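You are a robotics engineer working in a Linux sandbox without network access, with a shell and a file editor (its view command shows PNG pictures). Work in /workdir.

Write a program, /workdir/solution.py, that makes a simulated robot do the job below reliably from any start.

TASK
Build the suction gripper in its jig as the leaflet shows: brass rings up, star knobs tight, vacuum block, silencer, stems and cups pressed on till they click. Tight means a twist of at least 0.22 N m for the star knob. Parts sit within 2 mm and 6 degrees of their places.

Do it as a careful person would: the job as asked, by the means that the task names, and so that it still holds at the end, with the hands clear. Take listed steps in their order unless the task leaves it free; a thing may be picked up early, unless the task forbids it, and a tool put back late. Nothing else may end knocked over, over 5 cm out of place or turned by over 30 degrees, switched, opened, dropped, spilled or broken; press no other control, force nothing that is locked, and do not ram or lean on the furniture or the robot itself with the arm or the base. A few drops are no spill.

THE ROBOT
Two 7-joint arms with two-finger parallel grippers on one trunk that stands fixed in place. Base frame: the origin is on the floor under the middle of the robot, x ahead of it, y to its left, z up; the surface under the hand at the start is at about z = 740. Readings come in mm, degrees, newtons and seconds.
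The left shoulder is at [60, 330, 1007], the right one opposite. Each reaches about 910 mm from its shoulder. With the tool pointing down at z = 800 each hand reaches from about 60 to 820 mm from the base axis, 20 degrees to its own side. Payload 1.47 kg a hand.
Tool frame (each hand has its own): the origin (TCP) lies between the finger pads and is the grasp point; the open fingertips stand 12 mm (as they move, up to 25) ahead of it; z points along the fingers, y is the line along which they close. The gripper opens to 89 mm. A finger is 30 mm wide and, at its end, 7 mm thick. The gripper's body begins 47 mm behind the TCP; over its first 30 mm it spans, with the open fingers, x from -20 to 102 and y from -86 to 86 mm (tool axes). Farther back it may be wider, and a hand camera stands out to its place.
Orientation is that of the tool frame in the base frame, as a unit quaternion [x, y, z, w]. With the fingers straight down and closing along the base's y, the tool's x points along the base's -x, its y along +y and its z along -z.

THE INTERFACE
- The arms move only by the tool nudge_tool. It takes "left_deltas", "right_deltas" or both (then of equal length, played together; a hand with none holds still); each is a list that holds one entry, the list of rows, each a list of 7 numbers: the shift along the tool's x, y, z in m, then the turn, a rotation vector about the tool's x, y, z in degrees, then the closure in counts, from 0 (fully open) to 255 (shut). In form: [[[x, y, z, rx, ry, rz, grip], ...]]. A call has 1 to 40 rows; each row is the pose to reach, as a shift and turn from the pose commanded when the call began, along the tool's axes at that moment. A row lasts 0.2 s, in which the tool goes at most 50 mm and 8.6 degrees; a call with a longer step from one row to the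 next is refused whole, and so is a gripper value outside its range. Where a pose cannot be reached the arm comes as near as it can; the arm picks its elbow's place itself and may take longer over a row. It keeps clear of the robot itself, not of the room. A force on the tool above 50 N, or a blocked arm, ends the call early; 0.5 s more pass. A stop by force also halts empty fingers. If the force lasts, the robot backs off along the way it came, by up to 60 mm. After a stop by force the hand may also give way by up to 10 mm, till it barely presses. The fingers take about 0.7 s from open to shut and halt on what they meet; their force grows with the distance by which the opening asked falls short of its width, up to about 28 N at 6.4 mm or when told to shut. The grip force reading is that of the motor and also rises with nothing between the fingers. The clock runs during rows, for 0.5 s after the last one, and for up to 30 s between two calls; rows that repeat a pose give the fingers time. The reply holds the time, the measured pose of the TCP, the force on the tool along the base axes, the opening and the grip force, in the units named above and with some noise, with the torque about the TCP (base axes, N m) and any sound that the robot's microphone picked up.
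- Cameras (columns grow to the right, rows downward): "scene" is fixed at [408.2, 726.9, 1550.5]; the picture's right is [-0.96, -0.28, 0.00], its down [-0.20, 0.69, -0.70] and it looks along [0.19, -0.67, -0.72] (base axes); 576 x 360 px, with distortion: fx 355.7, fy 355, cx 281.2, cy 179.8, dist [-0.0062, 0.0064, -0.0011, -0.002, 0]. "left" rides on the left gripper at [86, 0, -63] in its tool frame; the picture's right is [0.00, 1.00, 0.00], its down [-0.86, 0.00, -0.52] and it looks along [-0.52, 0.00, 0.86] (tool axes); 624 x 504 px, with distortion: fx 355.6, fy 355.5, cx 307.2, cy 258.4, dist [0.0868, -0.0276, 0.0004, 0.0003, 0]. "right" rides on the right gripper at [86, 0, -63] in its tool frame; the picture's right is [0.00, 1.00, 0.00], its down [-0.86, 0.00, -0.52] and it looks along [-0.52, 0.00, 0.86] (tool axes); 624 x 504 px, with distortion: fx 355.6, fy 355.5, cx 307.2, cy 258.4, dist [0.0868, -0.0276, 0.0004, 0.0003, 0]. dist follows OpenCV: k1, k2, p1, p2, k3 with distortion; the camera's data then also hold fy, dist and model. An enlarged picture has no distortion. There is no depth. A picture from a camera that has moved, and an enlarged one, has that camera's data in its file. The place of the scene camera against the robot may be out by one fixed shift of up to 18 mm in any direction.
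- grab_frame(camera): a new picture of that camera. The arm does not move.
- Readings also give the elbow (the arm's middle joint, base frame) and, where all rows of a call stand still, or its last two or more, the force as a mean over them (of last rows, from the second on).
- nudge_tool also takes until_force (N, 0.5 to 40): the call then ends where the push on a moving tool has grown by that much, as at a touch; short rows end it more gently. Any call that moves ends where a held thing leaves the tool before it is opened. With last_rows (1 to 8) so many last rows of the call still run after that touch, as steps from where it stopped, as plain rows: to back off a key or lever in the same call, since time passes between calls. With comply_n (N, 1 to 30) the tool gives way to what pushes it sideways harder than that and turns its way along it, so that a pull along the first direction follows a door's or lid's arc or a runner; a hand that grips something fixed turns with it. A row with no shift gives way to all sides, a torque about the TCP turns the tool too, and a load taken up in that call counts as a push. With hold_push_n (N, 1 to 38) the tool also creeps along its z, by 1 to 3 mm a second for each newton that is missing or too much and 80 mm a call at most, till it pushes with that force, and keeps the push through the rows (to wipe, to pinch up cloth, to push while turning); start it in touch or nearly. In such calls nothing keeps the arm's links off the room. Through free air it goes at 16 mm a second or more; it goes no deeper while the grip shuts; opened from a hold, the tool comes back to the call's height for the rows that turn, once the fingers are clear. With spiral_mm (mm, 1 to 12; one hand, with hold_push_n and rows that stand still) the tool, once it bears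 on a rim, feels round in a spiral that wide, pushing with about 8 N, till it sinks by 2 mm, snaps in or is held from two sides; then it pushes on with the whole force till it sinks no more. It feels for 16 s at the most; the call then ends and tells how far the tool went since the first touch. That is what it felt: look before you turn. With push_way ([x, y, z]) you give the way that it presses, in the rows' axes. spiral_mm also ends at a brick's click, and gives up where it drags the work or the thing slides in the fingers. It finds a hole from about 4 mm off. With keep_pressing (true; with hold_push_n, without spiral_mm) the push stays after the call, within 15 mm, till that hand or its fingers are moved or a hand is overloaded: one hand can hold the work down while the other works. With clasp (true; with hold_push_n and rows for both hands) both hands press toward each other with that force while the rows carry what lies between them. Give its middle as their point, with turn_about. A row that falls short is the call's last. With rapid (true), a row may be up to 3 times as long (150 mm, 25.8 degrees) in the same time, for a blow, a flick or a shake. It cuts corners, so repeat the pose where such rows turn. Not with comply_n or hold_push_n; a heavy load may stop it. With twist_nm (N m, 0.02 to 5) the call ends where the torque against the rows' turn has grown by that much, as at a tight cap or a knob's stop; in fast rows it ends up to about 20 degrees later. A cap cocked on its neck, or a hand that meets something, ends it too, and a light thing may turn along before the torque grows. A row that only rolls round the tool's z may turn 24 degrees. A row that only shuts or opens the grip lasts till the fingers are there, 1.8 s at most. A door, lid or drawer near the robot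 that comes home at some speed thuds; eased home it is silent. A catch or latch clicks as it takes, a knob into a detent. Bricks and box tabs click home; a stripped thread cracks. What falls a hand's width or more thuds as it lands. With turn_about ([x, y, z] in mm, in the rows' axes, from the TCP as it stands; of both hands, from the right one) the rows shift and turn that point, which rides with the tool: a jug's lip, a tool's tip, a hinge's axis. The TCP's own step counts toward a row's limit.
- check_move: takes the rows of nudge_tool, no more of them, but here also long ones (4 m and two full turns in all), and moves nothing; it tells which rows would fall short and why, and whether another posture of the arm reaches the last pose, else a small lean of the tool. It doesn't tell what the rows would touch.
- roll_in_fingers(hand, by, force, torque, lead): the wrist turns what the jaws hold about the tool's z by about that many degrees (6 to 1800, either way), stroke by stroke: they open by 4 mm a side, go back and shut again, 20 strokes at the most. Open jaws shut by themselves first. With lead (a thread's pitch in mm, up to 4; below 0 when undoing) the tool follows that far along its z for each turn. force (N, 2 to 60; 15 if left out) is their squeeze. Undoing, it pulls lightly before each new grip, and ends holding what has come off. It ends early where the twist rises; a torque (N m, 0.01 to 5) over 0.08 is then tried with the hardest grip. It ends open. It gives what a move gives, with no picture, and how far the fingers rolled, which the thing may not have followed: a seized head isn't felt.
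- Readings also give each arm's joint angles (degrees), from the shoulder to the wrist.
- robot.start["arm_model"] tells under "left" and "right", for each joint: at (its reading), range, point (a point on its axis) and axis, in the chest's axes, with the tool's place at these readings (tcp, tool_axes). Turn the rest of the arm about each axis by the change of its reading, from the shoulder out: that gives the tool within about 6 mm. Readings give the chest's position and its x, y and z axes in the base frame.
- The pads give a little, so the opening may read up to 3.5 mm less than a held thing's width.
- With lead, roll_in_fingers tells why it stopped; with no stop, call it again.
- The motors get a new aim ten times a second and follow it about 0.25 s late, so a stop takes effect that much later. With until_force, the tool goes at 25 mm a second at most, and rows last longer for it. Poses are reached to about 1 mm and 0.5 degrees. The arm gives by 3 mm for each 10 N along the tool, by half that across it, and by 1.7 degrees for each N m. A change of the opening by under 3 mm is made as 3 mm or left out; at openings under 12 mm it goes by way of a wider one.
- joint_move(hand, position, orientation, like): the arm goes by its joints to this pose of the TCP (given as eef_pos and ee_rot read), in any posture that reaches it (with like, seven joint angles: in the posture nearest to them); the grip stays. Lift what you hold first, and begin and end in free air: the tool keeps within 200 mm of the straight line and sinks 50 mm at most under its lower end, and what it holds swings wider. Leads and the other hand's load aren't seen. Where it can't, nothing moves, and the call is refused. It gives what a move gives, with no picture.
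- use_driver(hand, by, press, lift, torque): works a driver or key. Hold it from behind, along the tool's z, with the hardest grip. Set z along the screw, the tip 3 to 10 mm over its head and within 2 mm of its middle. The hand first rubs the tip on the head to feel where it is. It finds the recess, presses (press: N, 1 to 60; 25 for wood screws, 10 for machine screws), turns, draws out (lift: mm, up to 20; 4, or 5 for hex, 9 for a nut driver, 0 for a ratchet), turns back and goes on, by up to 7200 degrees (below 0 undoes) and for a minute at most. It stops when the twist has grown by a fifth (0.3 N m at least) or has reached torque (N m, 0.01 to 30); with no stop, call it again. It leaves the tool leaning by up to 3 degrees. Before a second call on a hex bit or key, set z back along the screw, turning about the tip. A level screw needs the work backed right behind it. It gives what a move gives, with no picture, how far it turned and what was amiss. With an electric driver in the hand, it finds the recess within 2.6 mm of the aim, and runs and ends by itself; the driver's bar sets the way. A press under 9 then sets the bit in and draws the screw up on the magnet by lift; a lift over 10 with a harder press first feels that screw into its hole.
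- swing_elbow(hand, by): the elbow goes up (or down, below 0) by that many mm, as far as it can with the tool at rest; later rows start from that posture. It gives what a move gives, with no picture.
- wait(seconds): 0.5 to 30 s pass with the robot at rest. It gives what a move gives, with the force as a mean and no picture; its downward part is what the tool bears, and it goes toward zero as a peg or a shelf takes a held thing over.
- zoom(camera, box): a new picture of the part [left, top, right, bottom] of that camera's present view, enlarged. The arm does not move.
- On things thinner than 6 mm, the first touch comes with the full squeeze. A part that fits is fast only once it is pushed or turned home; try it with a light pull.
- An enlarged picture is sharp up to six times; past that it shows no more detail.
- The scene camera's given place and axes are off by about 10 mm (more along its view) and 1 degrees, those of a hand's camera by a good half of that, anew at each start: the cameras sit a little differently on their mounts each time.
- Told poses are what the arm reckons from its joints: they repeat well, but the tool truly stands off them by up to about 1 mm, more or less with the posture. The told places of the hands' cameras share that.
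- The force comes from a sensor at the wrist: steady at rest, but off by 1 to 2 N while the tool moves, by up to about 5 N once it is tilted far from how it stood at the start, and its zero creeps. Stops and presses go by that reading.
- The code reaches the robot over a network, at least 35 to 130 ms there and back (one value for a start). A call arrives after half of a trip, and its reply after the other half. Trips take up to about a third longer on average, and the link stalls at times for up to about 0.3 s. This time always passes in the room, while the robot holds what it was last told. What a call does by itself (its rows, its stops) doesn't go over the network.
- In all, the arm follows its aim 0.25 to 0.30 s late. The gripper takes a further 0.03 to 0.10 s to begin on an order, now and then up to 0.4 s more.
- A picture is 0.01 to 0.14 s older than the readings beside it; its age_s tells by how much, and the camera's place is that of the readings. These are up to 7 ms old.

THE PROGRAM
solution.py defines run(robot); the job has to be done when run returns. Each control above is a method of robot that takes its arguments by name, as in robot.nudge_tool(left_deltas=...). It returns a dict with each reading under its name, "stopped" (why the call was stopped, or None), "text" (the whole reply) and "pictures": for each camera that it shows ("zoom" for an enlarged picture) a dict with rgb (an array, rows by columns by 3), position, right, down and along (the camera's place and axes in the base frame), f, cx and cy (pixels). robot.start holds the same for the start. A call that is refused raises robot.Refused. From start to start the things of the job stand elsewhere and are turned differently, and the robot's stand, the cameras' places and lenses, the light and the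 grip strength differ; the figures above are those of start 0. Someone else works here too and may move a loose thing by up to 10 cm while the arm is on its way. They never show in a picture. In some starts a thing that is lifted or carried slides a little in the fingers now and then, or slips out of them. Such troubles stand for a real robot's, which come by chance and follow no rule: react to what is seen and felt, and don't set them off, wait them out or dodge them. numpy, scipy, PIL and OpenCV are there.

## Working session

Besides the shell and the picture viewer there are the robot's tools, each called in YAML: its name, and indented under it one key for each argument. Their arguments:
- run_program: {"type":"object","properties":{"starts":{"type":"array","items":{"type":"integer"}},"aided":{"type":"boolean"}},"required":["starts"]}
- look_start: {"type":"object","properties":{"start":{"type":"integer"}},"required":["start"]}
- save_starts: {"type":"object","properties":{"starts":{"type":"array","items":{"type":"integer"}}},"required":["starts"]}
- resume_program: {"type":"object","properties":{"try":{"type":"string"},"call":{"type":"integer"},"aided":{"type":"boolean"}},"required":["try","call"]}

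Start 0 reads:
time_s: 0.0
left_eef_pos: [374.8, 113.5, 1106.0]
left_ee_rot: [0.0, 1.0, -0.001, 0.0]
left_force: [0.0, 0.0, 0.0]
left_wrist_torque: [0.0, 0.0, 0.0]
left_opening: 88.8
left_finger_force: 0.1
left_joint angles: [60.3, -19.7, -20.7, 112.5, -6.8, 86.0, -138.9]
left_elbow: [50.0, 384.9, 1299.1]
right_eef_pos: [404.4, -225.2, 1047.0]
right_ee_rot: [0.0, 1.0, -0.001, 0.001]
right_force: [0.0, 0.0, 0.0]
right_wrist_torque: [0.0, 0.0, 0.0]
right_opening: 88.8
right_finger_force: 0.0
right_joint angles: [77.4, -37.0, -45.3, 125.1, -25.6, 83.5, -138.4]
right_elbow: [65.1, -481.0, 1262.9]
chest position: [0.2, -0.0, 1007.1]
chest axes: [[1.0, 0.0004, 0.0], [-0.0004, 1.0, 0.0], [0.0, 0.0, 1.0]]
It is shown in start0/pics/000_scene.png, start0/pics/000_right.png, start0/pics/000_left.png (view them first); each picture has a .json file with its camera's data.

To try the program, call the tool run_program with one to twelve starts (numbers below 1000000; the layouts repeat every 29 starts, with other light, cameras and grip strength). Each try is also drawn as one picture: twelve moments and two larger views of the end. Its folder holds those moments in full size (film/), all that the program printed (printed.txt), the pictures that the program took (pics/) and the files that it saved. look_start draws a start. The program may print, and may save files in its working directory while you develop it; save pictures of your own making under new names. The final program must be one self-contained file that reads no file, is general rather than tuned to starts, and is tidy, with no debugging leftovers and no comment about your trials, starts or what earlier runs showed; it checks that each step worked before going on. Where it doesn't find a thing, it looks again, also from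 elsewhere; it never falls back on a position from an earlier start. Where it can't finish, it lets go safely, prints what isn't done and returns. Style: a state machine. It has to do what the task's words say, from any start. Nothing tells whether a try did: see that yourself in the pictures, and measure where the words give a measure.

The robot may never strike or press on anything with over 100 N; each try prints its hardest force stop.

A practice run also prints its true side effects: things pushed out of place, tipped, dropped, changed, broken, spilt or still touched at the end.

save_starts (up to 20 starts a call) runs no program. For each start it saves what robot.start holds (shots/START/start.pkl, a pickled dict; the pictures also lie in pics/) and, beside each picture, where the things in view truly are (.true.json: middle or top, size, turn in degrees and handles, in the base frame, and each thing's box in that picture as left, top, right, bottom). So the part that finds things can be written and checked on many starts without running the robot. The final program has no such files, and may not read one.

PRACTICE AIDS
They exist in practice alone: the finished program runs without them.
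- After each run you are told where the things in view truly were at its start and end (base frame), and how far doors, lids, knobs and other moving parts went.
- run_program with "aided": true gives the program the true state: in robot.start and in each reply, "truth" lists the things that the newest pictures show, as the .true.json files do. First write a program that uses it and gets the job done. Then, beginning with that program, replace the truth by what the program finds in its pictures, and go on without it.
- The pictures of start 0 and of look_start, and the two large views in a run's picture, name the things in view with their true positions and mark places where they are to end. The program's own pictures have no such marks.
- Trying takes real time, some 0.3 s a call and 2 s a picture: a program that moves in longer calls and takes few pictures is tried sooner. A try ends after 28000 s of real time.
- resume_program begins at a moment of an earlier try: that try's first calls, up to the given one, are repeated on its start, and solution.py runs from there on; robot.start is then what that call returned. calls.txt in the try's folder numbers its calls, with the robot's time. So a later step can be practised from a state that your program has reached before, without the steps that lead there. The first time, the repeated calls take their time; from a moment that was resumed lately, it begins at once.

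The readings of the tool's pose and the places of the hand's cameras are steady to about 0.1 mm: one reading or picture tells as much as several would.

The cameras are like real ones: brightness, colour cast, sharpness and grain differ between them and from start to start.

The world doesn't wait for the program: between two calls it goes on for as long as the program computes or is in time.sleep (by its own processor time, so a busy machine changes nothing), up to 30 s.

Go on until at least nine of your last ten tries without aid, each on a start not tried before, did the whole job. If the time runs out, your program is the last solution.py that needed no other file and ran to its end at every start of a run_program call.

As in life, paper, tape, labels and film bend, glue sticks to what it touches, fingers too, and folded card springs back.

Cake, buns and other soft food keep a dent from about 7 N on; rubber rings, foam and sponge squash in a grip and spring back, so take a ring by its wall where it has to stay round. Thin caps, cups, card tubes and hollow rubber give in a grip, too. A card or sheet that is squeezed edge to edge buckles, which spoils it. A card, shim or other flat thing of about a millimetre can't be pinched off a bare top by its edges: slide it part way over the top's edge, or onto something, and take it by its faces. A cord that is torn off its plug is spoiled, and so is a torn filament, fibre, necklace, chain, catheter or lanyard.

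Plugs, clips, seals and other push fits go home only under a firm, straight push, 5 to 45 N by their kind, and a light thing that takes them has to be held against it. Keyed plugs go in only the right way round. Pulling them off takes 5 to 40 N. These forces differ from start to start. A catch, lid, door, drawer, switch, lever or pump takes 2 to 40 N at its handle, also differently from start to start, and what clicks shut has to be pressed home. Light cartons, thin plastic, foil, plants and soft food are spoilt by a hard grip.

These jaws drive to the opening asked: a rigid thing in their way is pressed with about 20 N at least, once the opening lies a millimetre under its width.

```bash
cd /workdir; ls -laR . | head -50; nproc; free -g; python3 -c "import cv2, numpy, scipy; print(cv2.__version__, numpy.__version__, scipy.__version__)"
```

```text
.:
total 16
drwxr-xr-x  4 agent agent 4096 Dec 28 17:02 .
drwxr-xr-x 22 root  root  4096 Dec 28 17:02 ..
drwxr-xr-x  2 agent agent 4096 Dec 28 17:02 pics
drwxr-xr-x  3 agent agent 4096 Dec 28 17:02 start0

./pics:
total 8
drwxr-xr-x 2 agent agent 4096 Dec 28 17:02 .
drwxr-xr-x 4 agent agent 4096 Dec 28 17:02 ..

./start0:
total 12
drwxr-xr-x 3 agent agent 4096 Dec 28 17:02 .
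drwxr-xr-x 4 agent agent 4096 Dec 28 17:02 ..
drwxr-xr-x 2 agent agent 4096 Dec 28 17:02 pics

./start0/pics:
total 1176
drwxr-xr-x 2 agent agent   4096 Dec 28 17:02 .
drwxr-xr-x 3 agent agent   4096 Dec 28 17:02 ..
-rw-r--r-- 1 agent agent    273 Jan  1  1970 000_left.json
-rw-r--r-- 1 agent agent 472218 Jan  1  1970 000_left.png
-rw-r--r-- 1 agent agent    270 Jan  1  1970 000_right.json
-rw-r--r-- 1 agent agent 376446 Jan  1  1970 000_right.png
-rw-r--r-- 1 agent agent    275 Jan  1  1970 000_scene.json
-rw-r--r-- 1 agent agent 328840 Jan  1  1970 000_scene.png
2
               total        used        free      shared  buff/cache   available
Mem:               3           0           3           0           0           3
Swap:              0           0           0
4.12.0 2.3.5 1.16.1
```

View /workdir/start0/pics/000_scene.png

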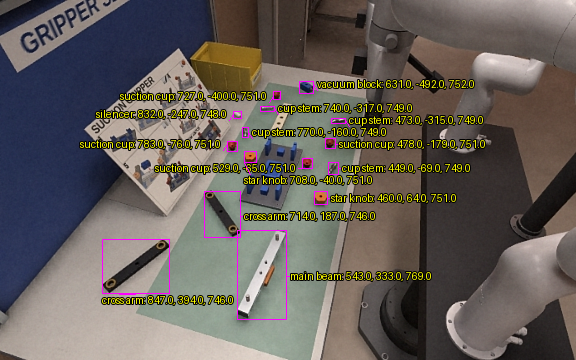

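View /workdir/start0/pics/000_right.png

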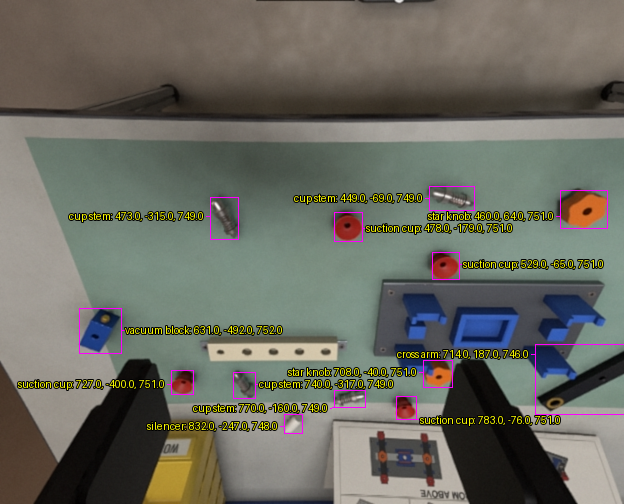

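View /workdir/start0/pics/000_left.png

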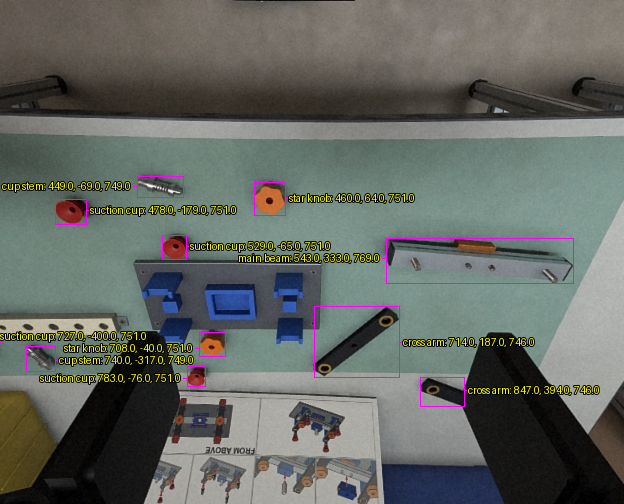

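save_starts:
  starts: [0,1,2,3,4,5,6,7,8,9,10,11,12,13,14,15,16,17,18,19]

```text
shots/0: start.pkl, pics/000_scene.true.json, pics/000_right.true.json, pics/000_left.true.json
shots/1: start.pkl, pics/000_scene.true.json, pics/000_right.true.json, pics/000_left.true.json
shots/2: start.pkl, pics/000_scene.true.json, pics/000_right.true.json, pics/000_left.true.json
shots/3: start.pkl, pics/000_scene.true.json, pics/000_right.true.json, pics/000_left.true.json
shots/4: start.pkl, pics/000_scene.true.json, pics/000_right.true.json, pics/000_left.true.json
shots/5: start.pkl, pics/000_scene.true.json, pics/000_right.true.json, pics/000_left.true.json
shots/6: start.pkl, pics/000_scene.true.json, pics/000_right.true.json, pics/000_left.true.json
shots/7: start.pkl, pics/000_scene.true.json, pics/000_right.true.json, pics/000_left.true.json
shots/8: start.pkl, pics/000_scene.true.json, pics/000_right.true.json, pics/000_left.true.json
shots/9: start.pkl, pics/000_scene.true.json, pics/000_right.true.json, pics/000_left.true.json
shots/10: start.pkl, pics/000_scene.true.json, pics/000_right.true.json, pics/000_left.true.json
shots/11: start.pkl, pics/000_scene.true.json, pics/000_right.true.json, pics/000_left.true.json
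shots/12: start.pkl, pics/000_scene.true.json, pics/000_right.true.json, pics/000_left.true.json
shots/13: start.pkl, pics/000_scene.true.json, pics/000_right.true.json, pics/000_left.true.json
shots/14: start.pkl, pics/000_scene.true.json, pics/000_right.true.json, pics/000_left.true.json
shots/15: start.pkl, pics/000_scene.true.json, pics/000_right.true.json, pics/000_left.true.json
shots/16: start.pkl, pics/000_scene.true.json, pics/000_right.true.json, pics/000_left.true.json
shots/17: start.pkl, pics/000_scene.true.json, pics/000_right.true.json, pics/000_left.true.json
shots/18: start.pkl, pics/000_scene.true.json, pics/000_right.true.json, pics/000_left.true.json
shots/19: start.pkl, pics/000_scene.true.json, pics/000_right.true.json, pics/000_left.true.json
```

```bash
cd /workdir; cat start0/pics/*.json; ls -R shots | head -40
```

```text
{"position": [289.2, 112.9, 1170.1], "right": [0.0015, 1.0, -0.0011], "down": [0.8557, -0.0008, 0.5176], "along": [0.5176, -0.0017, -0.8557], "f": 355.6, "cx": 307.2, "cy": 258.4, "fy": 355.5, "dist": [0.0868, -0.0276, 0.0004, 0.0003, 0], "model": "radial", "age_s": 0.035}{"position": [318.5, -225.4, 1110.0], "right": [0.0007, 1.0, -0.001], "down": [0.8552, -0.0, 0.5182], "along": [0.5182, -0.0012, -0.8552], "f": 355.6, "cx": 307.2, "cy": 258.4, "fy": 355.5, "dist": [0.0868, -0.0276, 0.0004, 0.0003, 0], "model": "radial", "age_s": 0.035}{"position": [408.2, 726.9, 1550.5], "right": [-0.9612, -0.2759, 0.0], "down": [-0.1982, 0.6902, -0.6959], "along": [0.192, -0.6689, -0.7181], "f": 355.7, "cx": 281.2, "cy": 179.8, "fy": 355.0, "dist": [-0.0062, 0.0064, -0.0011, -0.002, 0], "model": "radial", "age_s": 0.076}shots:
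0
1
10
11
12
13
14
15
16
17
18
19
2
3
4
5
6
7
8
9

shots/0:
pics
start.pkl

shots/0/pics:
000_left.json
000_left.png
000_left.true.json
000_right.json
000_right.png
000_right.true.json
000_scene.json
000_scene.png
000_scene.true.json

shots/1:
pics
start.pkl
```

save_starts:
  starts: [20,21,22,23,24,25,26,27,28]

```text
shots/20: start.pkl, pics/000_scene.true.json, pics/000_right.true.json, pics/000_left.true.json
shots/21: start.pkl, pics/000_scene.true.json, pics/000_right.true.json, pics/000_left.true.json
shots/22: start.pkl, pics/000_scene.true.json, pics/000_right.true.json, pics/000_left.true.json
shots/23: start.pkl, pics/000_scene.true.json, pics/000_right.true.json, pics/000_left.true.json
shots/24: start.pkl, pics/000_scene.true.json, pics/000_right.true.json, pics/000_left.true.json
shots/25: start.pkl, pics/000_scene.true.json, pics/000_right.true.json, pics/000_left.true.json
shots/26: start.pkl, pics/000_scene.true.json, pics/000_right.true.json, pics/000_left.true.json
shots/27: start.pkl, pics/000_scene.true.json, pics/000_right.true.json, pics/000_left.true.json
shots/28: start.pkl, pics/000_scene.true.json, pics/000_right.true.json, pics/000_left.true.json
```

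```bash
cd /workdir; cat shots/0/pics/000_scene.true.json; echo; python3 -c "
import pickle
d=pickle.load(open('shots/0/start.pkl','rb'))
for k,v in d.items():
    if k=='pictures':
        for c,p in v.items(): print(c,{a:(b if a!='rgb' else b.shape) for a,b in p.items()})
    else: print(k,':',v)
"
```

```text
{"time_s": 0.0, "things": [{"name": "main beam", "centre": [543.0, 333.0, 769.0], "size": [230.0, 36.0, 58.0], "yaw": 84.0, "tilt": 0, "foot_top_z": [740.0, 798.0], "box": [237, 230, 286, 319]}, {"name": "cross arm", "centre": [714.0, 187.0, 746.0], "size": [25.0, 170.0, 12.0], "yaw": -131.0, "tilt": 0, "foot_top_z": [740.0, 752.0], "box": [204, 191, 240, 237]}, {"name": "cross arm", "centre": [847.0, 394.0, 746.0], "size": [25.0, 170.0, 12.0], "yaw": 155.0, "tilt": 0, "foot_top_z": [740.0, 752.0], "box": [102, 239, 169, 293]}, {"name": "cup stem", "centre": [740.0, -317.0, 749.0], "size": [18.0, 18.0, 49.0], "yaw": -76.0, "tilt": 92, "foot_top_z": [737.0, 760.0], "box": [260, 106, 274, 111]}, {"name": "suction cup", "centre": [783.0, -76.0, 751.0], "size": [30.0, 30.0, 22.0], "yaw": -116.0, "tilt": 0, "foot_top_z": [740.0, 762.0], "box": [227, 141, 237, 151]}, {"name": "cup stem", "centre": [473.0, -315.0, 749.0], "size": [18.0, 18.0, 49.0], "yaw": 98.0, "tilt": 92, "foot_top_z": [737.0, 760.0], "box": [331, 118, 345, 123]}, {"name": "suction cup", "centre": [727.0, -400.0, 751.0], "size": [30.0, 30.0, 22.0], "yaw": -54.0, "tilt": 0, "foot_top_z": [740.0, 762.0], "box": [273, 91, 280, 99]}, {"name": "star knob", "centre": [460.0, 64.0, 751.0], "size": [38.0, 38.0, 22.0], "yaw": -134.0, "tilt": 0, "foot_top_z": [740.0, 762.0], "box": [314, 191, 327, 204]}, {"name": "cup stem", "centre": [770.0, -160.0, 749.0], "size": [18.0, 18.0, 49.0], "yaw": -64.0, "tilt": 92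, "foot_top_z": [739.0, 759.0], "box": [242, 127, 248, 137]}, {"name": "suction cup", "centre": [529.0, -65.0, 751.0], "size": [30.0, 30.0, 22.0], "yaw": -42.0, "tilt": 0, "foot_top_z": [740.0, 762.0], "box": [302, 158, 312, 168]}, {"name": "cup stem", "centre": [449.0, -69.0, 749.0], "size": [18.0, 18.0, 49.0], "yaw": 150.0, "tilt": 92, "foot_top_z": [737.0, 760.0], "box": [328, 162, 338, 174]}, {"name": "suction cup", "centre": [478.0, -179.0, 751.0], "size": [30.0, 30.0, 22.0], "yaw": 17.0, "tilt": 0, "foot_top_z": [740.0, 762.0], "box": [325, 138, 335, 148]}, {"name": "star knob", "centre": [708.0, -40.0, 751.0], "size": [38.0, 38.0, 22.0], "yaw": -77.0, "tilt": 0, "foot_top_z": [740.0, 762.0], "box": [244, 151, 256, 162]}, {"name": "vacuum block", "centre": [631.0, -492.0, 752.0], "size": [60.0, 26.0, 24.0], "yaw": 147.0, "tilt": 0, "foot_top_z": [740.0, 764.0], "box": [299, 81, 313, 93]}, {"name": "silencer", "centre": [832.0, -247.0, 748.0], "size": [16.0, 16.0, 38.0], "yaw": -33.0, "tilt": 90, "foot_top_z": [740.0, 756.0], "box": [233, 111, 241, 118]}]}
stopped : None
text : time_s: 0.0
left_eef_pos: [374.8, 113.5, 1106.0]
left_ee_rot: [0.0, 1.0, -0.001, 0.0]
left_force: [0.0, 0.0, 0.0]
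left_wrist_torque: [0.0, 0.0, 0.0]
left_opening: 88.8
left_finger_force: 0.1
left_joint angles: [60.3, -19.7, -20.7, 112.5, -6.8, 86.0, -138.9]
left_elbow: [50.0, 384.9, 1299.1]
right_eef_pos: [404.4, -225.2, 1047.0]
right_ee_rot: [0.0, 1.0, -0.001, 0.001]
right_force: [0.0, 0.0, 0.0]
right_wrist_torque: [0.0, 0.0, 0.0]
right_opening: 88.8
right_finger_force: 0.0
right_joint angles: [77.4, -37.0, -45.3, 125.1, -25.6, 83.5, -138.4]
right_elbow: [65.1, -481.0, 1262.9]
chest position: [0.2, -0.0, 1007.1]
chest axes: [[1.0, 0.0004, 0.0], [-0.0004, 1.0, 0.0], [0.0, 0.0, 1.0]]
time_s : 0.0
left_eef_pos : [374.8, 113.5, 1106.0]
left_ee_rot : [0.0, 1.0, -0.001, 0.0]
left_force : [0.0, 0.0, 0.0]
left_wrist_torque : [0.0, 0.0, 0.0]
left_opening : 88.8
left_finger_force : 0.1
left_joint angles : [60.3, -19.7, -20.7, 112.5, -6.8, 86.0, -138.9]
left_elbow : [50.0, 384.9, 1299.1]
right_eef_pos : [404.4, -225.2, 1047.0]
right_ee_rot : [0.0, 1.0, -0.001, 0.001]
right_force : [0.0, 0.0, 0.0]
right_wrist_torque : [0.0, 0.0, 0.0]
right_opening : 88.8
right_finger_force : 0.0
right_joint angles : [77.4, -37.0, -45.3, 125.1, -25.6, 83.5, -138.4]
right_elbow : [65.1, -481.0, 1262.9]
chest position : [0.2, -0.0, 1007.1]
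chest axes : [[1.0, 0.0004, 0.0], [-0.0004, 1.0, 0.0], [0.0, 0.0, 1.0]]
scene {'position': array([ 408.2,  726.9, 1550.5]), 'right': array([-0.9612, -0.2759,  0.    ]), 'down': array([-0.1982,  0.6902, -0.6959]), 'along': array([ 0.192 , -0.6689, -0.7181]), 'f': 355.7, 'cx': 281.2, 'cy': 179.8, 'fy': 355.0, 'dist': array([-0.0062,  0.0064, -0.0011, -0.002 ,  0.    ]), 'model': 'radial', 'age_s': 0.076, 'rgb': (360, 576, 3)}
right {'position': array([ 318.5, -225.4, 1110. ]), 'right': array([ 7.e-04,  1.e+00, -1.e-03]), 'down': array([ 0.8552, -0.    ,  0.5182]), 'along': array([ 0.5182, -0.0012, -0.8552]), 'f': 355.6, 'cx': 307.2, 'cy': 258.4, 'fy': 355.5, 'dist': array([ 0.0868, -0.0276,  0.0004,  0.0003,  0.    ]), 'model': 'radial', 'age_s': 0.035, 'rgb': (504, 624, 3)}
left {'position': array([ 289.2,  112.9, 1170.1]), 'right': array([ 0.0015,  1.    , -0.0011]), 'down': array([ 8.557e-01, -8.000e-04,  5.176e-01]), 'along': array([ 0.5176, -0.0017, -0.8557]), 'f': 355.6, 'cx': 307.2, 'cy': 258.4, 'fy': 355.5, 'dist': array([ 0.0868, -0.0276,  0.0004,  0.0003,  0.    ]), 'model': 'radial', 'age_s': 0.035, 'rgb': (504, 624, 3)}
arm_model : {'left': {'at': [60.32, -19.68, -20.75, 112.46, -6.84, 86.01, -138.87], 'range': [[-175.0, 175.0], [-116.0, 118.0], [-175.0, 175.0], [-3.0, 181.0], [-175.0, 175.0], [-95.0, 178.0], [-175.0, 175.0]], 'point': [[60.0, 330.0, 0.0], [60.0, 330.0, 0.0], [11.1, 415.7, 275.9], [50.2, 384.8, 292.4], [317.5, 163.4, 345.7], [317.5, 163.4, 345.7], [374.7, 113.3, 248.7]], 'axis': [[0.0, 0.0, -1.0], [0.8688, 0.4951, 0.0], [0.1668, -0.2927, -0.9416], [0.6473, 0.7528, -0.1193], [-0.751, 0.6567, 0.0687], [0.6582, 0.7528, -0.0005], [-0.0003, 0.001, 1.0]], 'slides': [False, False, False, False, False, False, False], 'tcp': [374.8, 113.1, 98.9], 'tool_axes':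 [[-1.0, 0.0005, -0.0003], [0.0005, 1.0, -0.001], [0.0003, -0.001, -1.0]]}, 'right': {'at': [77.4, -37.0, -45.33, 125.11, -25.6, 83.5, -138.44], 'range': [[-175.0, 175.0], [-116.0, 118.0], [-175.0, 175.0], [-3.0, 181.0], [-175.0, 175.0], [-95.0, 178.0], [-175.0, 175.0]], 'point': [[60.0, -330.0, 0.0], [60.0, -330.0, 0.0], [21.5, -502.1, 234.0], [64.4, -481.5, 256.2], [347.1, -275.4, 286.9], [347.1, -275.4, 286.9], [404.0, -225.1, 189.9]], 'axis': [[0.0, 0.0, 1.0], [-0.9759, 0.2181, 0.0], [-0.1312, -0.5873, 0.7987], [-0.5623, 0.7076, 0.4279], [0.7434, 0.6592, -0.1133], [-0.6636, 0.7481, -0.0015], [0.0009, -0.0011, -1.0]], 'slides': [False, False, False, False, False, False, False], 'tcp': [404.2, -225.2, 40.1], 'tool_axes': [[-1.0, -0.0003, -0.0009], [-0.0003, 1.0, -0.0011], [0.0009, -0.0011, -1.0]]}}
```

```bash
cd /workdir; mkdir -p tmp; python3 -c "
from PIL import Image
import numpy as np
ims=[Image.open(f'shots/{i}/pics/000_scene.png').convert('RGB') for i in range(12)]
W,H=ims[0].size
o=Image.new('RGB',(W*3,H*4))
for i,im in enumerate(ims): o.paste(im,((i%3)*W,(i//3)*H))
o.save('tmp/m.png')
ims=[Image.open(f'shots/{i}/pics/000_{c}.png').convert('RGB') for i in range(1,4) for c in ('right','left')]
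W,H=ims[0].size
o=Image.new('RGB',(W*2,H*3))
for i,im in enumerate(ims): o.paste(im,((i%2)*W,(i//2)*H))
o.save('tmp/m2.png')
"
```

```text
(no output)
```

View /workdir/tmp/m.png

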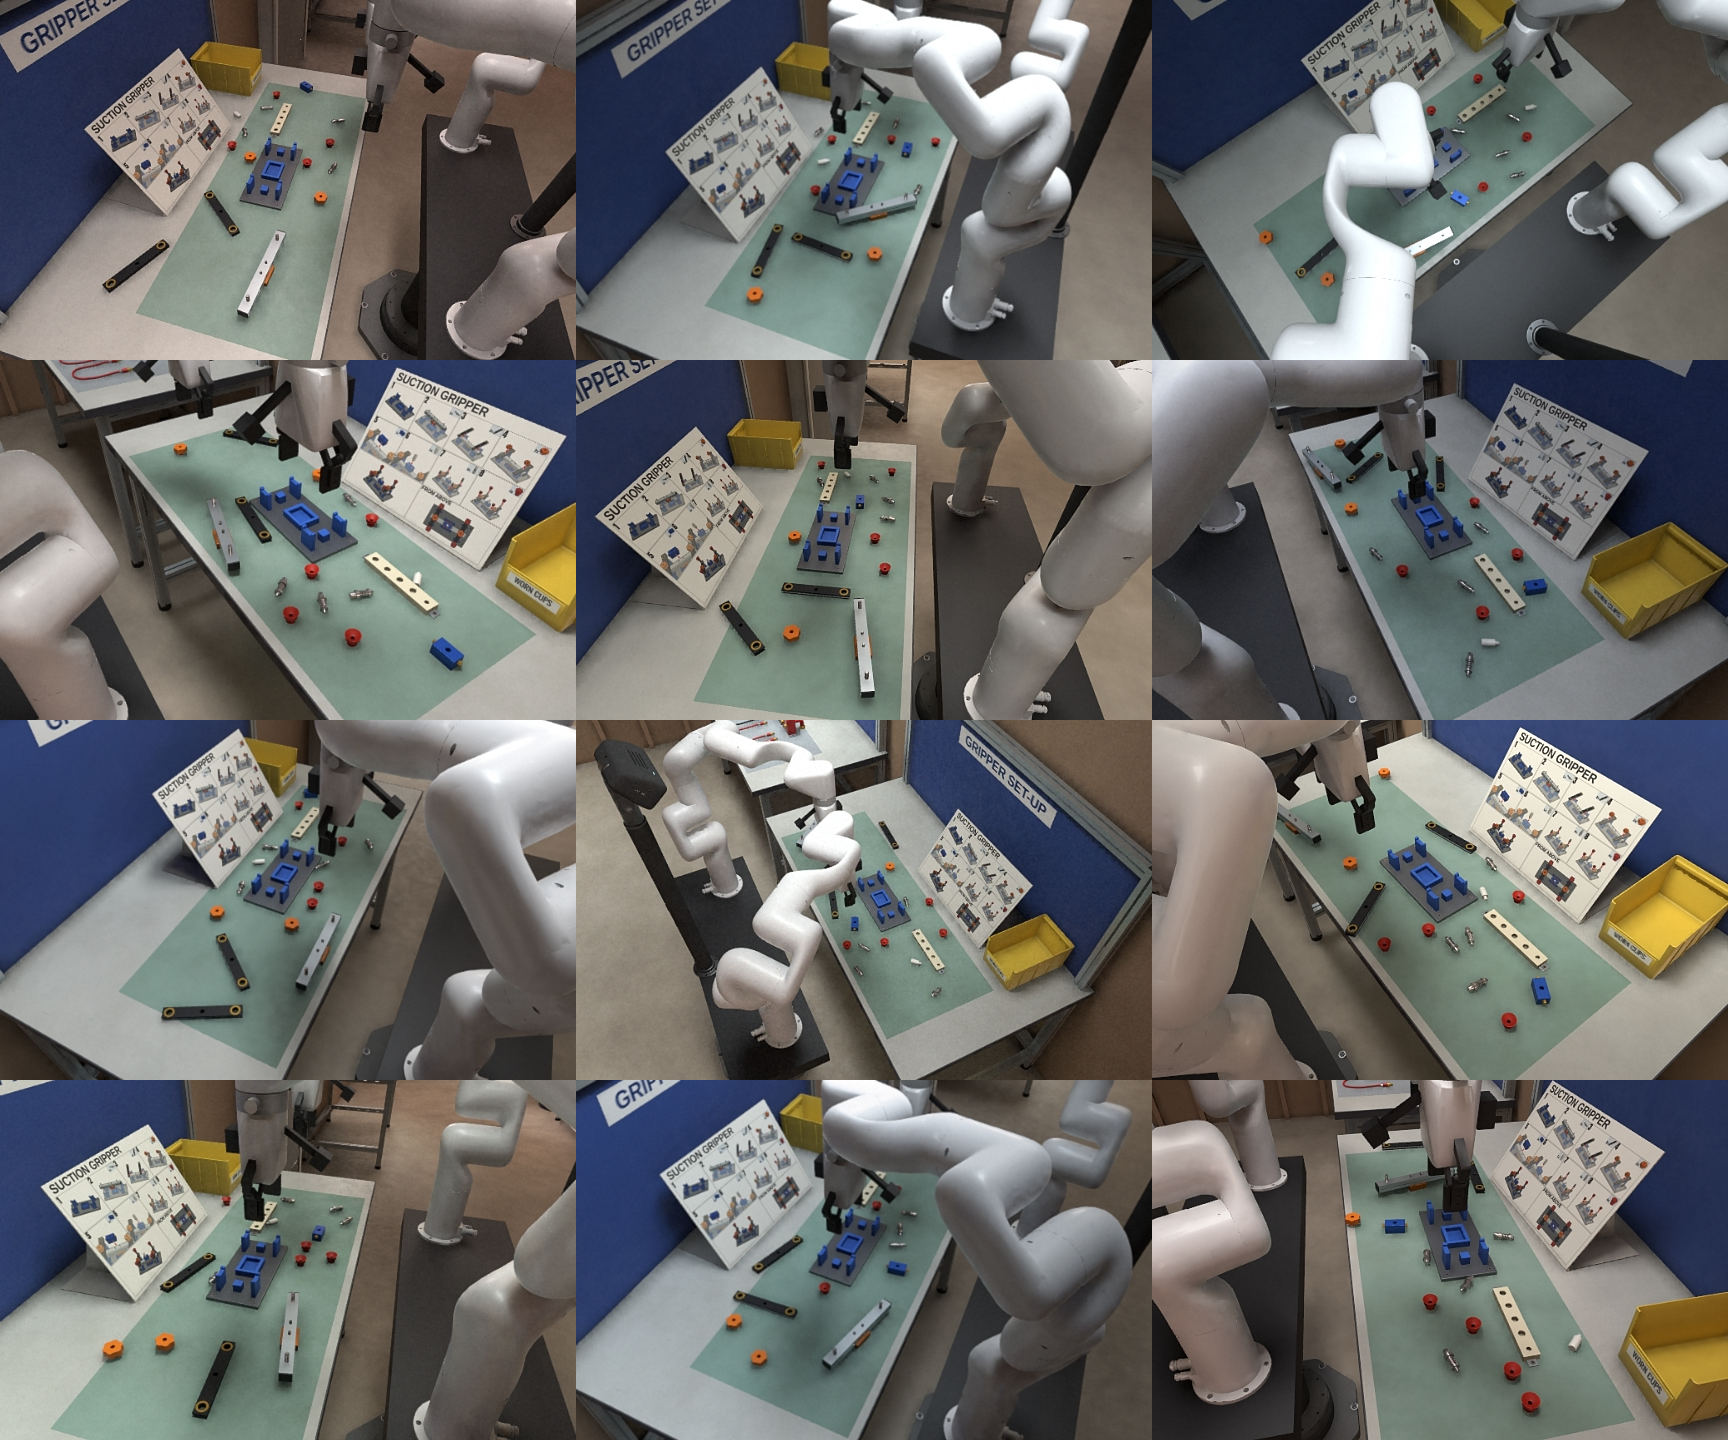

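View /workdir/tmp/m2.png

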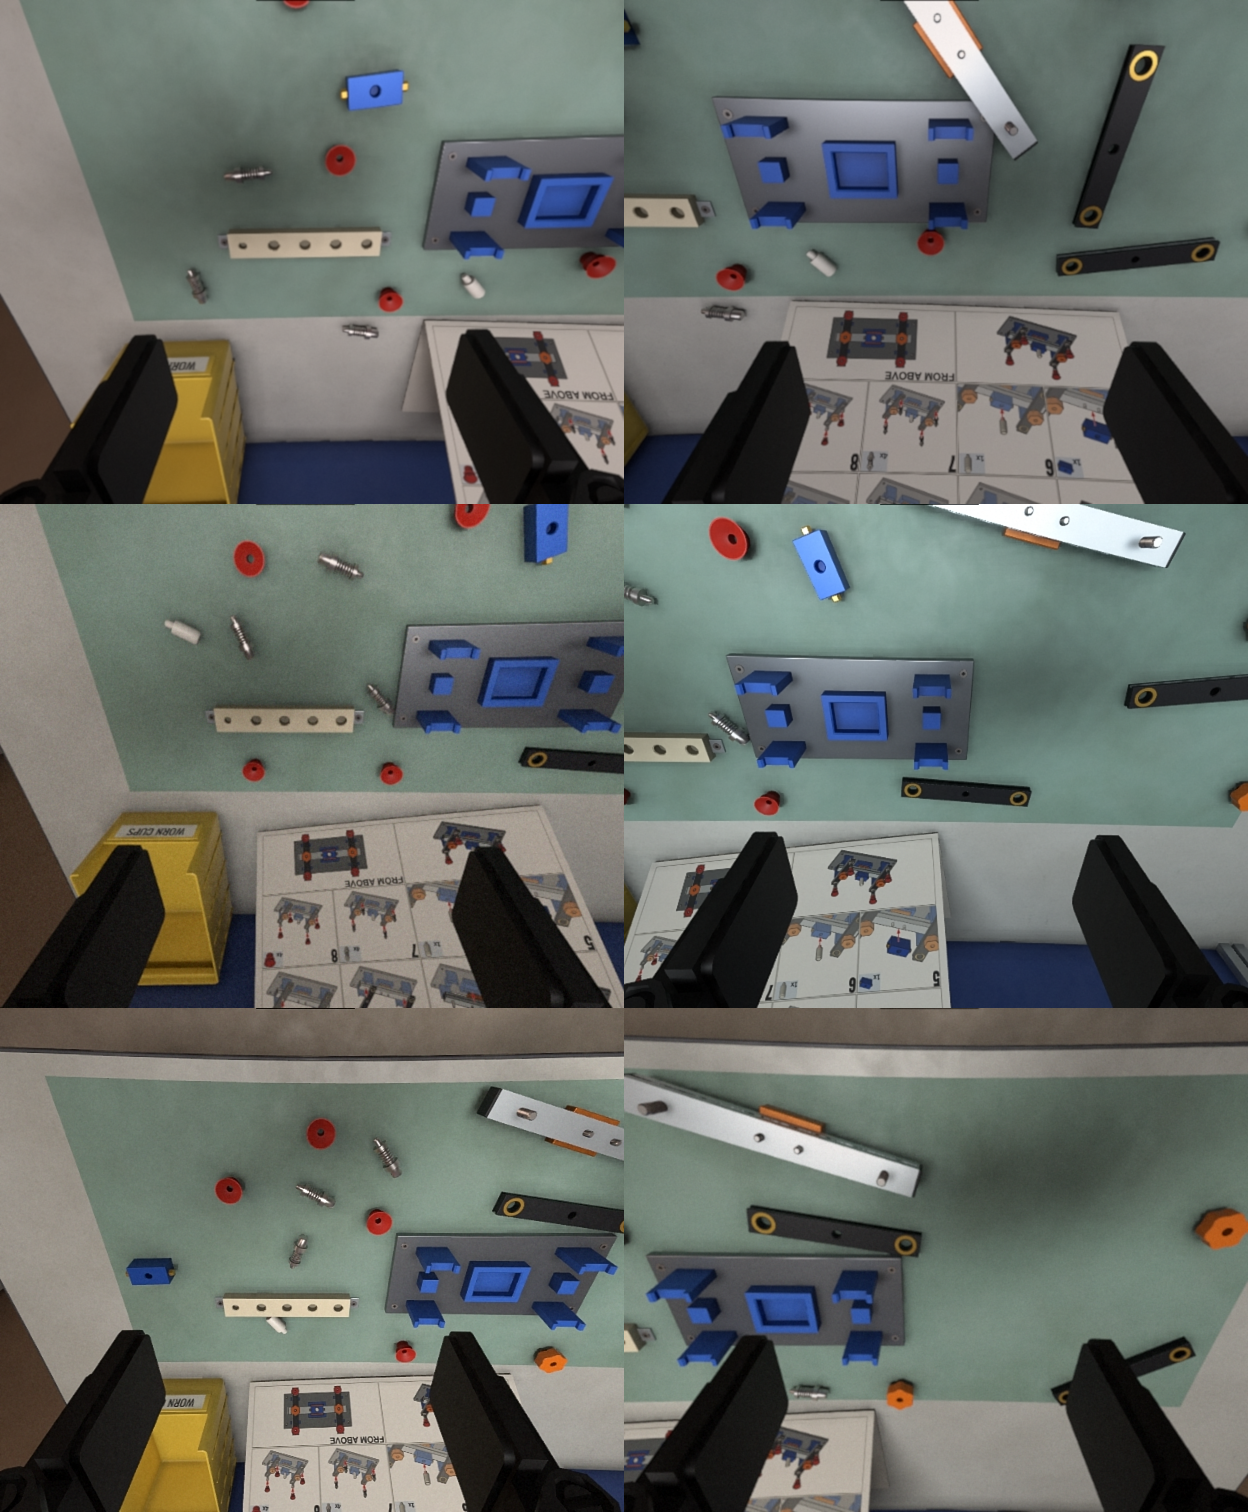

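```bash
cd /workdir; python3 -c "
import json,glob,pickle
import numpy as np
for s in range(29):
    d=pickle.load(open(f'shots/{s}/start.pkl','rb'))
    T={}
    for c in ('scene','left','right'):
        for t in json.load(open(f'shots/{s}/pics/000_{c}.true.json'))['things']:
            T[(t['name'],tuple(t['centre']))]=t
    print(s,len(T),d['left_eef_pos'],d['right_eef_pos'],d['chest position'],np.round(d['chest axes'][0],3))
    for k in sorted(T):
        t=T[k]
        if s<3: print('   ',t['name'],t['centre'],t['size'],t['yaw'],t['tilt'],t['foot_top_z'])
"
cat > solution.py <<'EOF'
import numpy as np
from PIL import Image
def run(robot):
    def z(cam,box,name):
        r=robot.zoom(camera=cam,box=box)
        p=r['pictures']['zoom']
        print(name,{k:(v if k!='rgb' else v.shape) for k,v in p.items()})
        print(r['text'])
        Image.fromarray(p['rgb']).save(name+'.png')
    z('scene',[340,0,576,220],'a')
    z('scene',[350,0,460,110],'b')
    z('scene',[450,20,576,130],'c')
    z('scene',[340,70,450,180],'d')
    z('scene',[420,100,540,220],'e')
EOF
```

```text
0 15 [374.8, 113.5, 1106.0] [404.4, -225.2, 1047.0] [0.2, -0.0, 1007.1] [1. 0. 0.]
    cross arm [714.0, 187.0, 746.0] [25.0, 170.0, 12.0] -131.0 0 [740.0, 752.0]
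    cross arm [847.0, 394.0, 746.0] [25.0, 170.0, 12.0] 155.0 0 [740.0, 752.0]
    cup stem [449.0, -69.0, 749.0] [18.0, 18.0, 49.0] 150.0 92 [737.0, 760.0]
    cup stem [473.0, -315.0, 749.0] [18.0, 18.0, 49.0] 98.0 92 [737.0, 760.0]
    cup stem [740.0, -317.0, 749.0] [18.0, 18.0, 49.0] -76.0 92 [737.0, 760.0]
    cup stem [770.0, -160.0, 749.0] [18.0, 18.0, 49.0] -64.0 92 [739.0, 759.0]
    main beam [543.0, 333.0, 769.0] [230.0, 36.0, 58.0] 84.0 0 [740.0, 798.0]
    silencer [832.0, -247.0, 748.0] [16.0, 16.0, 38.0] -33.0 90 [740.0, 756.0]
    star knob [460.0, 64.0, 751.0] [38.0, 38.0, 22.0] -134.0 0 [740.0, 762.0]
    star knob [708.0, -40.0, 751.0] [38.0, 38.0, 22.0] -77.0 0 [740.0, 762.0]
    suction cup [478.0, -179.0, 751.0] [30.0, 30.0, 22.0] 17.0 0 [740.0, 762.0]
    suction cup [529.0, -65.0, 751.0] [30.0, 30.0, 22.0] -42.0 0 [740.0, 762.0]
    suction cup [727.0, -400.0, 751.0] [30.0, 30.0, 22.0] -54.0 0 [740.0, 762.0]
    suction cup [783.0, -76.0, 751.0] [30.0, 30.0, 22.0] -116.0 0 [740.0, 762.0]
    vacuum block [631.0, -492.0, 752.0] [60.0, 26.0, 24.0] 147.0 0 [740.0, 764.0]
1 16 [445.2, 125.9, 1048.7] [408.2, -217.9, 1046.5] [0.1, 0.2, 1007.1] [1. 0. 0.]
    cross arm [453.0, 296.0, 746.0] [25.0, 170.0, 12.0] -94.0 0 [740.0, 752.0]
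    cross arm [578.0, 354.0, 746.0] [25.0, 170.0, 12.0] 8.0 0 [740.0, 752.0]
    cup stem [278.0, 2.0, 749.0] [18.0, 18.0, 49.0] -171.0 92 [737.0, 760.0]
    cup stem [437.0, -277.0, 749.0] [18.0, 18.0, 49.0] 173.0 92 [737.0, 760.0]
    cup stem [579.0, -356.0, 749.0] [18.0, 18.0, 49.0] -91.0 92 [737.0, 760.0]
    cup stem [660.0, -146.0, 749.0] [18.0, 18.0, 49.0] -177.0 92 [737.0, 760.0]
    gripper leaflet [748.0, 146.0, 873.0] [420.0, 193.0, 265.0] -92.0 0 [740.0, 1005.0]
    main beam [360.0, 133.0, 769.0] [230.0, 36.0, 58.0] -140.0 0 [740.0, 798.0]
    silencer [584.0, -12.0, 748.0] [16.0, 16.0, 38.0] -139.0 90 [740.0, 756.0]
    star knob [315.0, 274.0, 751.0] [38.0, 38.0, 22.0] 104.0 0 [740.0, 762.0]
    star knob [537.0, 489.0, 751.0] [38.0, 38.0, 22.0] 61.0 0 [740.0, 762.0]
    suction cup [285.0, -223.0, 751.0] [30.0, 30.0, 22.0] 90.0 0 [740.0, 762.0]
    suction cup [421.0, -183.0, 751.0] [30.0, 30.0, 22.0] 35.0 0 [740.0, 762.0]
    suction cup [551.0, 118.0, 751.0] [30.0, 30.0, 22.0] 114.0 0 [740.0, 762.0]
    suction cup [600.0, -113.0, 751.0] [30.0, 30.0, 22.0] 63.0 0 [740.0, 762.0]
    vacuum block [360.0, -155.0, 752.0] [60.0, 26.0, 24.0] -85.0 0 [740.0, 764.0]
2 15 [389.3, 35.9, 1064.0] [418.7, -288.0, 1108.2] [-0.0, -0.2, 1007.1] [1. 0. 0.]
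    cross arm [441.0, 339.0, 746.0] [25.0, 170.0, 12.0] 5.0 0 [740.0, 752.0]
    cross arm [583.0, 82.0, 746.0] [25.0, 170.0, 12.0] 175.0 0 [740.0, 752.0]
    cup stem [273.0, -248.0, 749.0] [18.0, 18.0, 49.0] -117.0 92 [739.0, 759.0]
    cup stem [352.0, -256.0, 749.0] [18.0, 18.0, 49.0] 147.0 92 [737.0, 760.0]
    cup stem [420.0, -364.0, 749.0] [18.0, 18.0, 49.0] -159.0 92 [739.0, 759.0]
    cup stem [493.0, -201.0, 749.0] [18.0, 18.0, 49.0] 143.0 92 [737.0, 760.0]
    main beam [287.0, 124.0, 769.0] [230.0, 36.0, 58.0] -102.0 0 [740.0, 798.0]
    silencer [414.0, -430.0, 748.0] [16.0, 16.0, 38.0] -117.0 90 [740.0, 756.0]
    star knob [372.0, 361.0, 751.0] [38.0, 38.0, 22.0] -175.0 0 [740.0, 762.0]
    star knob [577.0, 435.0, 751.0] [38.0, 38.0, 22.0] 1.0 0 [740.0, 762.0]
    suction cup [307.0, -141.0, 751.0] [30.0, 30.0, 22.0] 146.0 0 [740.0, 762.0]
    suction cup [345.0, -348.0, 751.0] [30.0, 30.0, 22.0] -62.0 0 [740.0, 762.0]
    suction cup [593.0, -364.0, 751.0] [30.0, 30.0, 22.0] 151.0 0 [740.0, 762.0]
    suction cup [597.0, -176.0, 751.0] [30.0, 30.0, 22.0] -100.0 0 [740.0, 762.0]
    vacuum block [325.0, -66.0, 752.0] [60.0, 26.0, 24.0] 20.0 0 [740.0, 764.0]
3 15 [458.8, 60.6, 1010.6] [444.2, -346.6, 1076.9] [-0.1, 0.1, 1006.9] [1. 0. 0.]
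4 15 [390.2, 32.2, 1099.3] [420.6, -414.7, 1091.7] [-0.2, 0.1, 1006.9] [1. 0. 0.]
5 15 [436.7, 306.8, 1016.1] [449.3, -110.9, 1040.6] [0.0, -0.1, 1007.1] [1. 0. 0.]
6 16 [367.1, 135.0, 1082.8] [420.8, -192.8, 1007.8] [0.1, -0.1, 1007.0] [1. 0. 0.]
7 15 [434.7, 159.7, 1014.9] [354.6, -167.0, 1093.9] [0.1, -0.1, 1006.9] [1. 0. 0.]
8 15 [428.2, 175.9, 1012.9] [370.6, -125.7, 1098.8] [0.0, -0.1, 1006.9] [1. 0. 0.]
9 15 [422.9, 188.2, 1041.9] [434.6, -162.4, 1060.2] [-0.0, 0.3, 1007.1] [1. 0. 0.]
10 15 [432.5, 164.8, 1075.3] [420.2, -193.5, 1045.6] [0.1, 0.2, 1007.2] [1. 0. 0.]
11 16 [461.3, 43.2, 1045.2] [424.9, -323.8, 1066.9] [0.1, -0.2, 1006.9] [1. 0. 0.]
12 15 [388.0, 252.1, 1050.3] [383.8, -78.7, 1076.5] [0.0, 0.0, 1007.0] [1. 0. 0.]
13 15 [401.3, 229.2, 1083.2] [437.4, -152.2, 1065.6] [0.1, -0.0, 1006.9] [1. 0. 0.]
14 15 [406.0, 221.8, 1043.4] [446.5, -122.9, 1032.0] [-0.2, -0.1, 1007.1] [1. 0. 0.]
15 15 [383.3, 80.7, 1069.3] [464.1, -416.8, 1039.2] [0.1, -0.1, 1006.8] [1. 0. 0.]
16 16 [380.4, 93.7, 1074.5] [430.5, -315.6, 1024.0] [0.1, 0.2, 1006.9] [1. 0. 0.]
17 15 [410.8, 212.9, 1083.0] [374.6, -110.8, 1093.5] [0.1, 0.0, 1006.9] [1. 0. 0.]
18 15 [375.3, 112.0, 1098.4] [423.5, -186.9, 1071.7] [0.1, 0.1, 1007.0] [1. 0. 0.]
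19 15 [433.1, 163.3, 1062.8] [442.1, -137.7, 1046.0] [0.0, 0.1, 1007.1] [1. 0. 0.]
20 16 [416.2, 201.9, 1056.0] [417.2, -200.9, 1059.5] [0.1, -0.0, 1007.1] [1. 0. 0.]
21 15 [428.7, 174.8, 1034.1] [497.4, -247.9, 1013.1] [0.0, -0.0, 1007.0] [1. 0. 0.]
22 15 [423.6, 310.9, 1031.7] [453.1, -92.3, 1048.6] [-0.1, 0.2, 1007.0] [1. 0. 0.]
23 16 [425.8, 182.1, 1025.8] [406.1, -221.1, 1031.4] [-0.1, 0.0, 1007.1] [1. 0. 0.]
24 15 [515.8, 97.7, 1025.6] [359.9, -290.7, 1085.1] [0.1, -0.1, 1007.0] [1. 0. 0.]
25 15 [432.4, 165.1, 1014.0] [436.0, -155.9, 1062.5] [0.0, -0.0, 1007.1] [1. 0. 0.]
26 15 [435.1, 158.6, 1010.4] [401.8, -229.5, 1061.0] [-0.1, -0.1, 1007.0] [1. 0. 0.]
27 16 [440.1, 142.6, 1007.2] [391.1, -247.6, 1108.4] [0.1, 0.0, 1006.9] [1. 0. 0.]
28 15 [393.9, 242.9, 1047.6] [444.7, -127.6, 1044.5] [0.2, -0.1, 1007.1] [1. 0. 0.]
```

run_program:
  starts: [3]
  aided: true

```text
start 3: the program ran to its end; ended at 1 s after 5 calls; force stops 0; side effects: none; picture: runs/003_start3/film.png
truly, at the start (base frame, mm): main beam middle [438.0, -61.0, 769.0], turned -106.0 degrees; cross arm middle [530.0, -34.0, 746.0], turned 171.0 degrees; cross arm middle [724.0, 300.0, 746.0], turned -145.0 degrees; cup stem middle [584.0, -354.0, 749.0], turned -98.0 degrees; suction cup middle [497.0, -431.0, 751.0], turned 79.0 degrees; cup stem middle [765.0, -100.0, 749.0], turned -18.0 degrees; suction cup middle [536.0, -257.0, 751.0], turned -121.0 degrees; star knob middle [764.0, 22.0, 751.0], turned -32.0 degrees; cup stem middle [462.0, -256.0, 749.0], turned -143.0 degrees; suction cup middle [435.0, -329.0, 751.0], turned -72.0 degrees; cup stem middle [506.0, -333.0, 749.0], turned -117.0 degrees; suction cup middle [751.0, -194.0, 751.0],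 turned 146.0 degrees; star knob middle [520.0, 337.0, 751.0], turned -105.0 degrees; vacuum block middle [611.0, -544.0, 752.0], turned 92.0 degrees; silencer middle [705.0, -385.0, 748.0], turned 34.0 degrees
truly, at the end (base frame, mm): main beam middle [438.0, -61.0, 769.0], turned -106.0 degrees; cross arm middle [530.0, -34.0, 746.0], turned 171.0 degrees; cross arm middle [724.0, 300.0, 746.0], turned -145.0 degrees; cup stem middle [584.0, -354.0, 749.0], turned -98.0 degrees; suction cup middle [497.0, -431.0, 751.0], turned 79.0 degrees; cup stem middle [765.0, -100.0, 749.0], turned -18.0 degrees; suction cup middle [536.0, -257.0, 751.0], turned -121.0 degrees; star knob middle [764.0, 22.0, 751.0], turned -32.0 degrees; cup stem middle [462.0, -256.0, 749.0], turned -143.0 degrees; suction cup middle [435.0, -329.0, 751.0], turned -72.0 degrees; cup stem middle [506.0, -333.0, 749.0], turned -117.0 degrees; suction cup middle [751.0, -194.0, 751.0], turned 146.0 degrees; star knob middle [520.0, 337.0, 751.0], turned -105.0 degrees; vacuum block middle [611.0, -544.0, 752.0], turned 92.0 degrees; silencer middle [705.0, -385.0, 748.0], turned 34.0 degrees
a {'position': array([ 101.8, -800.3, 1430.7]), 'right': array([ 0.8332, -0.553 ,  0.    ]), 'down': array([-0.3527, -0.5314, -0.7702]), 'along': array([ 0.4259,  0.6417, -0.6378]), 'f': 784.4, 'cx': 94.1, 'cy': 292.5, 'age_s': 0.025, 'rgb': (358, 576, 3)}
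1.62 times; it has an f, cx and cy of its own
b {'position': array([ 101.8, -800.3, 1430.7]), 'right': array([ 0.8332, -0.553 ,  0.    ]), 'down': array([-0.3527, -0.5314, -0.7702]), 'along': array([ 0.4259,  0.6417, -0.6378]), 'f': 1570.0, 'cx': -114.8, 'cy': 585.2, 'age_s': 0.025, 'rgb': (358, 576, 3)}
3.25 times; it has an f, cx and cy of its own
c {'position': array([ 101.8, -800.3, 1430.7]), 'right': array([ 0.8332, -0.553 ,  0.    ]), 'down': array([-0.3527, -0.5314, -0.7702]), 'along': array([ 0.4259,  0.6417, -0.6378]), 'f': 1568.9, 'cx': -387.7, 'cy': 520.0, 'age_s': 0.037, 'rgb': (358, 576, 3)}
3.24 times; it has an f, cx and cy of its own
d {'position': array([ 101.8, -800.3, 1430.7]), 'right': array([ 0.8332, -0.553 ,  0.    ]), 'down': array([-0.3527, -0.5314, -0.7702]), 'along': array([ 0.4259,  0.6417, -0.6378]), 'f': 1571.2, 'cx': -82.6, 'cy': 357.5, 'age_s': 0.037, 'rgb': (358, 576, 3)}
3.25 times; it has an f, cx and cy of its own
e {'position': array([ 101.8, -800.3, 1430.7]), 'right': array([ 0.8332, -0.553 ,  0.    ]), 'down': array([-0.3527, -0.5314, -0.7702]), 'along': array([ 0.4259,  0.6417, -0.6378]), 'f': 1436.9, 'cx': -304.7, 'cy': 237.7, 'age_s': 0.036, 'rgb': (358, 576, 3)}
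2.97 times; it has an f, cx and cy of its own
```

```bash
cd /workdir; ls -R runs/003_start3; cat runs/003_start3/calls.txt
```

```text
runs/003_start3:
a.png
b.png
c.png
calls.txt
d.png
e.png
film
film.png
pics
printed.txt
solution.py

runs/003_start3/film:
00_0s.png
01_0s.png
02_0s.png
03_0s.png
04_0s.png
05_0s.png
06_1s.png
07_1s.png
08_1s.png
09_1s.png
10_1s.png
11_1s.png

runs/003_start3/pics:
000_left.json
000_left.png
000_right.json
000_right.png
000_scene.json
000_scene.png
001_zoom.json
001_zoom.png
002_zoom.json
002_zoom.png
003_zoom.json
003_zoom.png
004_zoom.json
004_zoom.png
005_zoom.json
005_zoom.png
1 0.1 s zoom
2 0.3 s zoom
3 0.5 s zoom
4 0.7 s zoom
5 0.9 s zoom
```

View /workdir/runs/003_start3/film.png

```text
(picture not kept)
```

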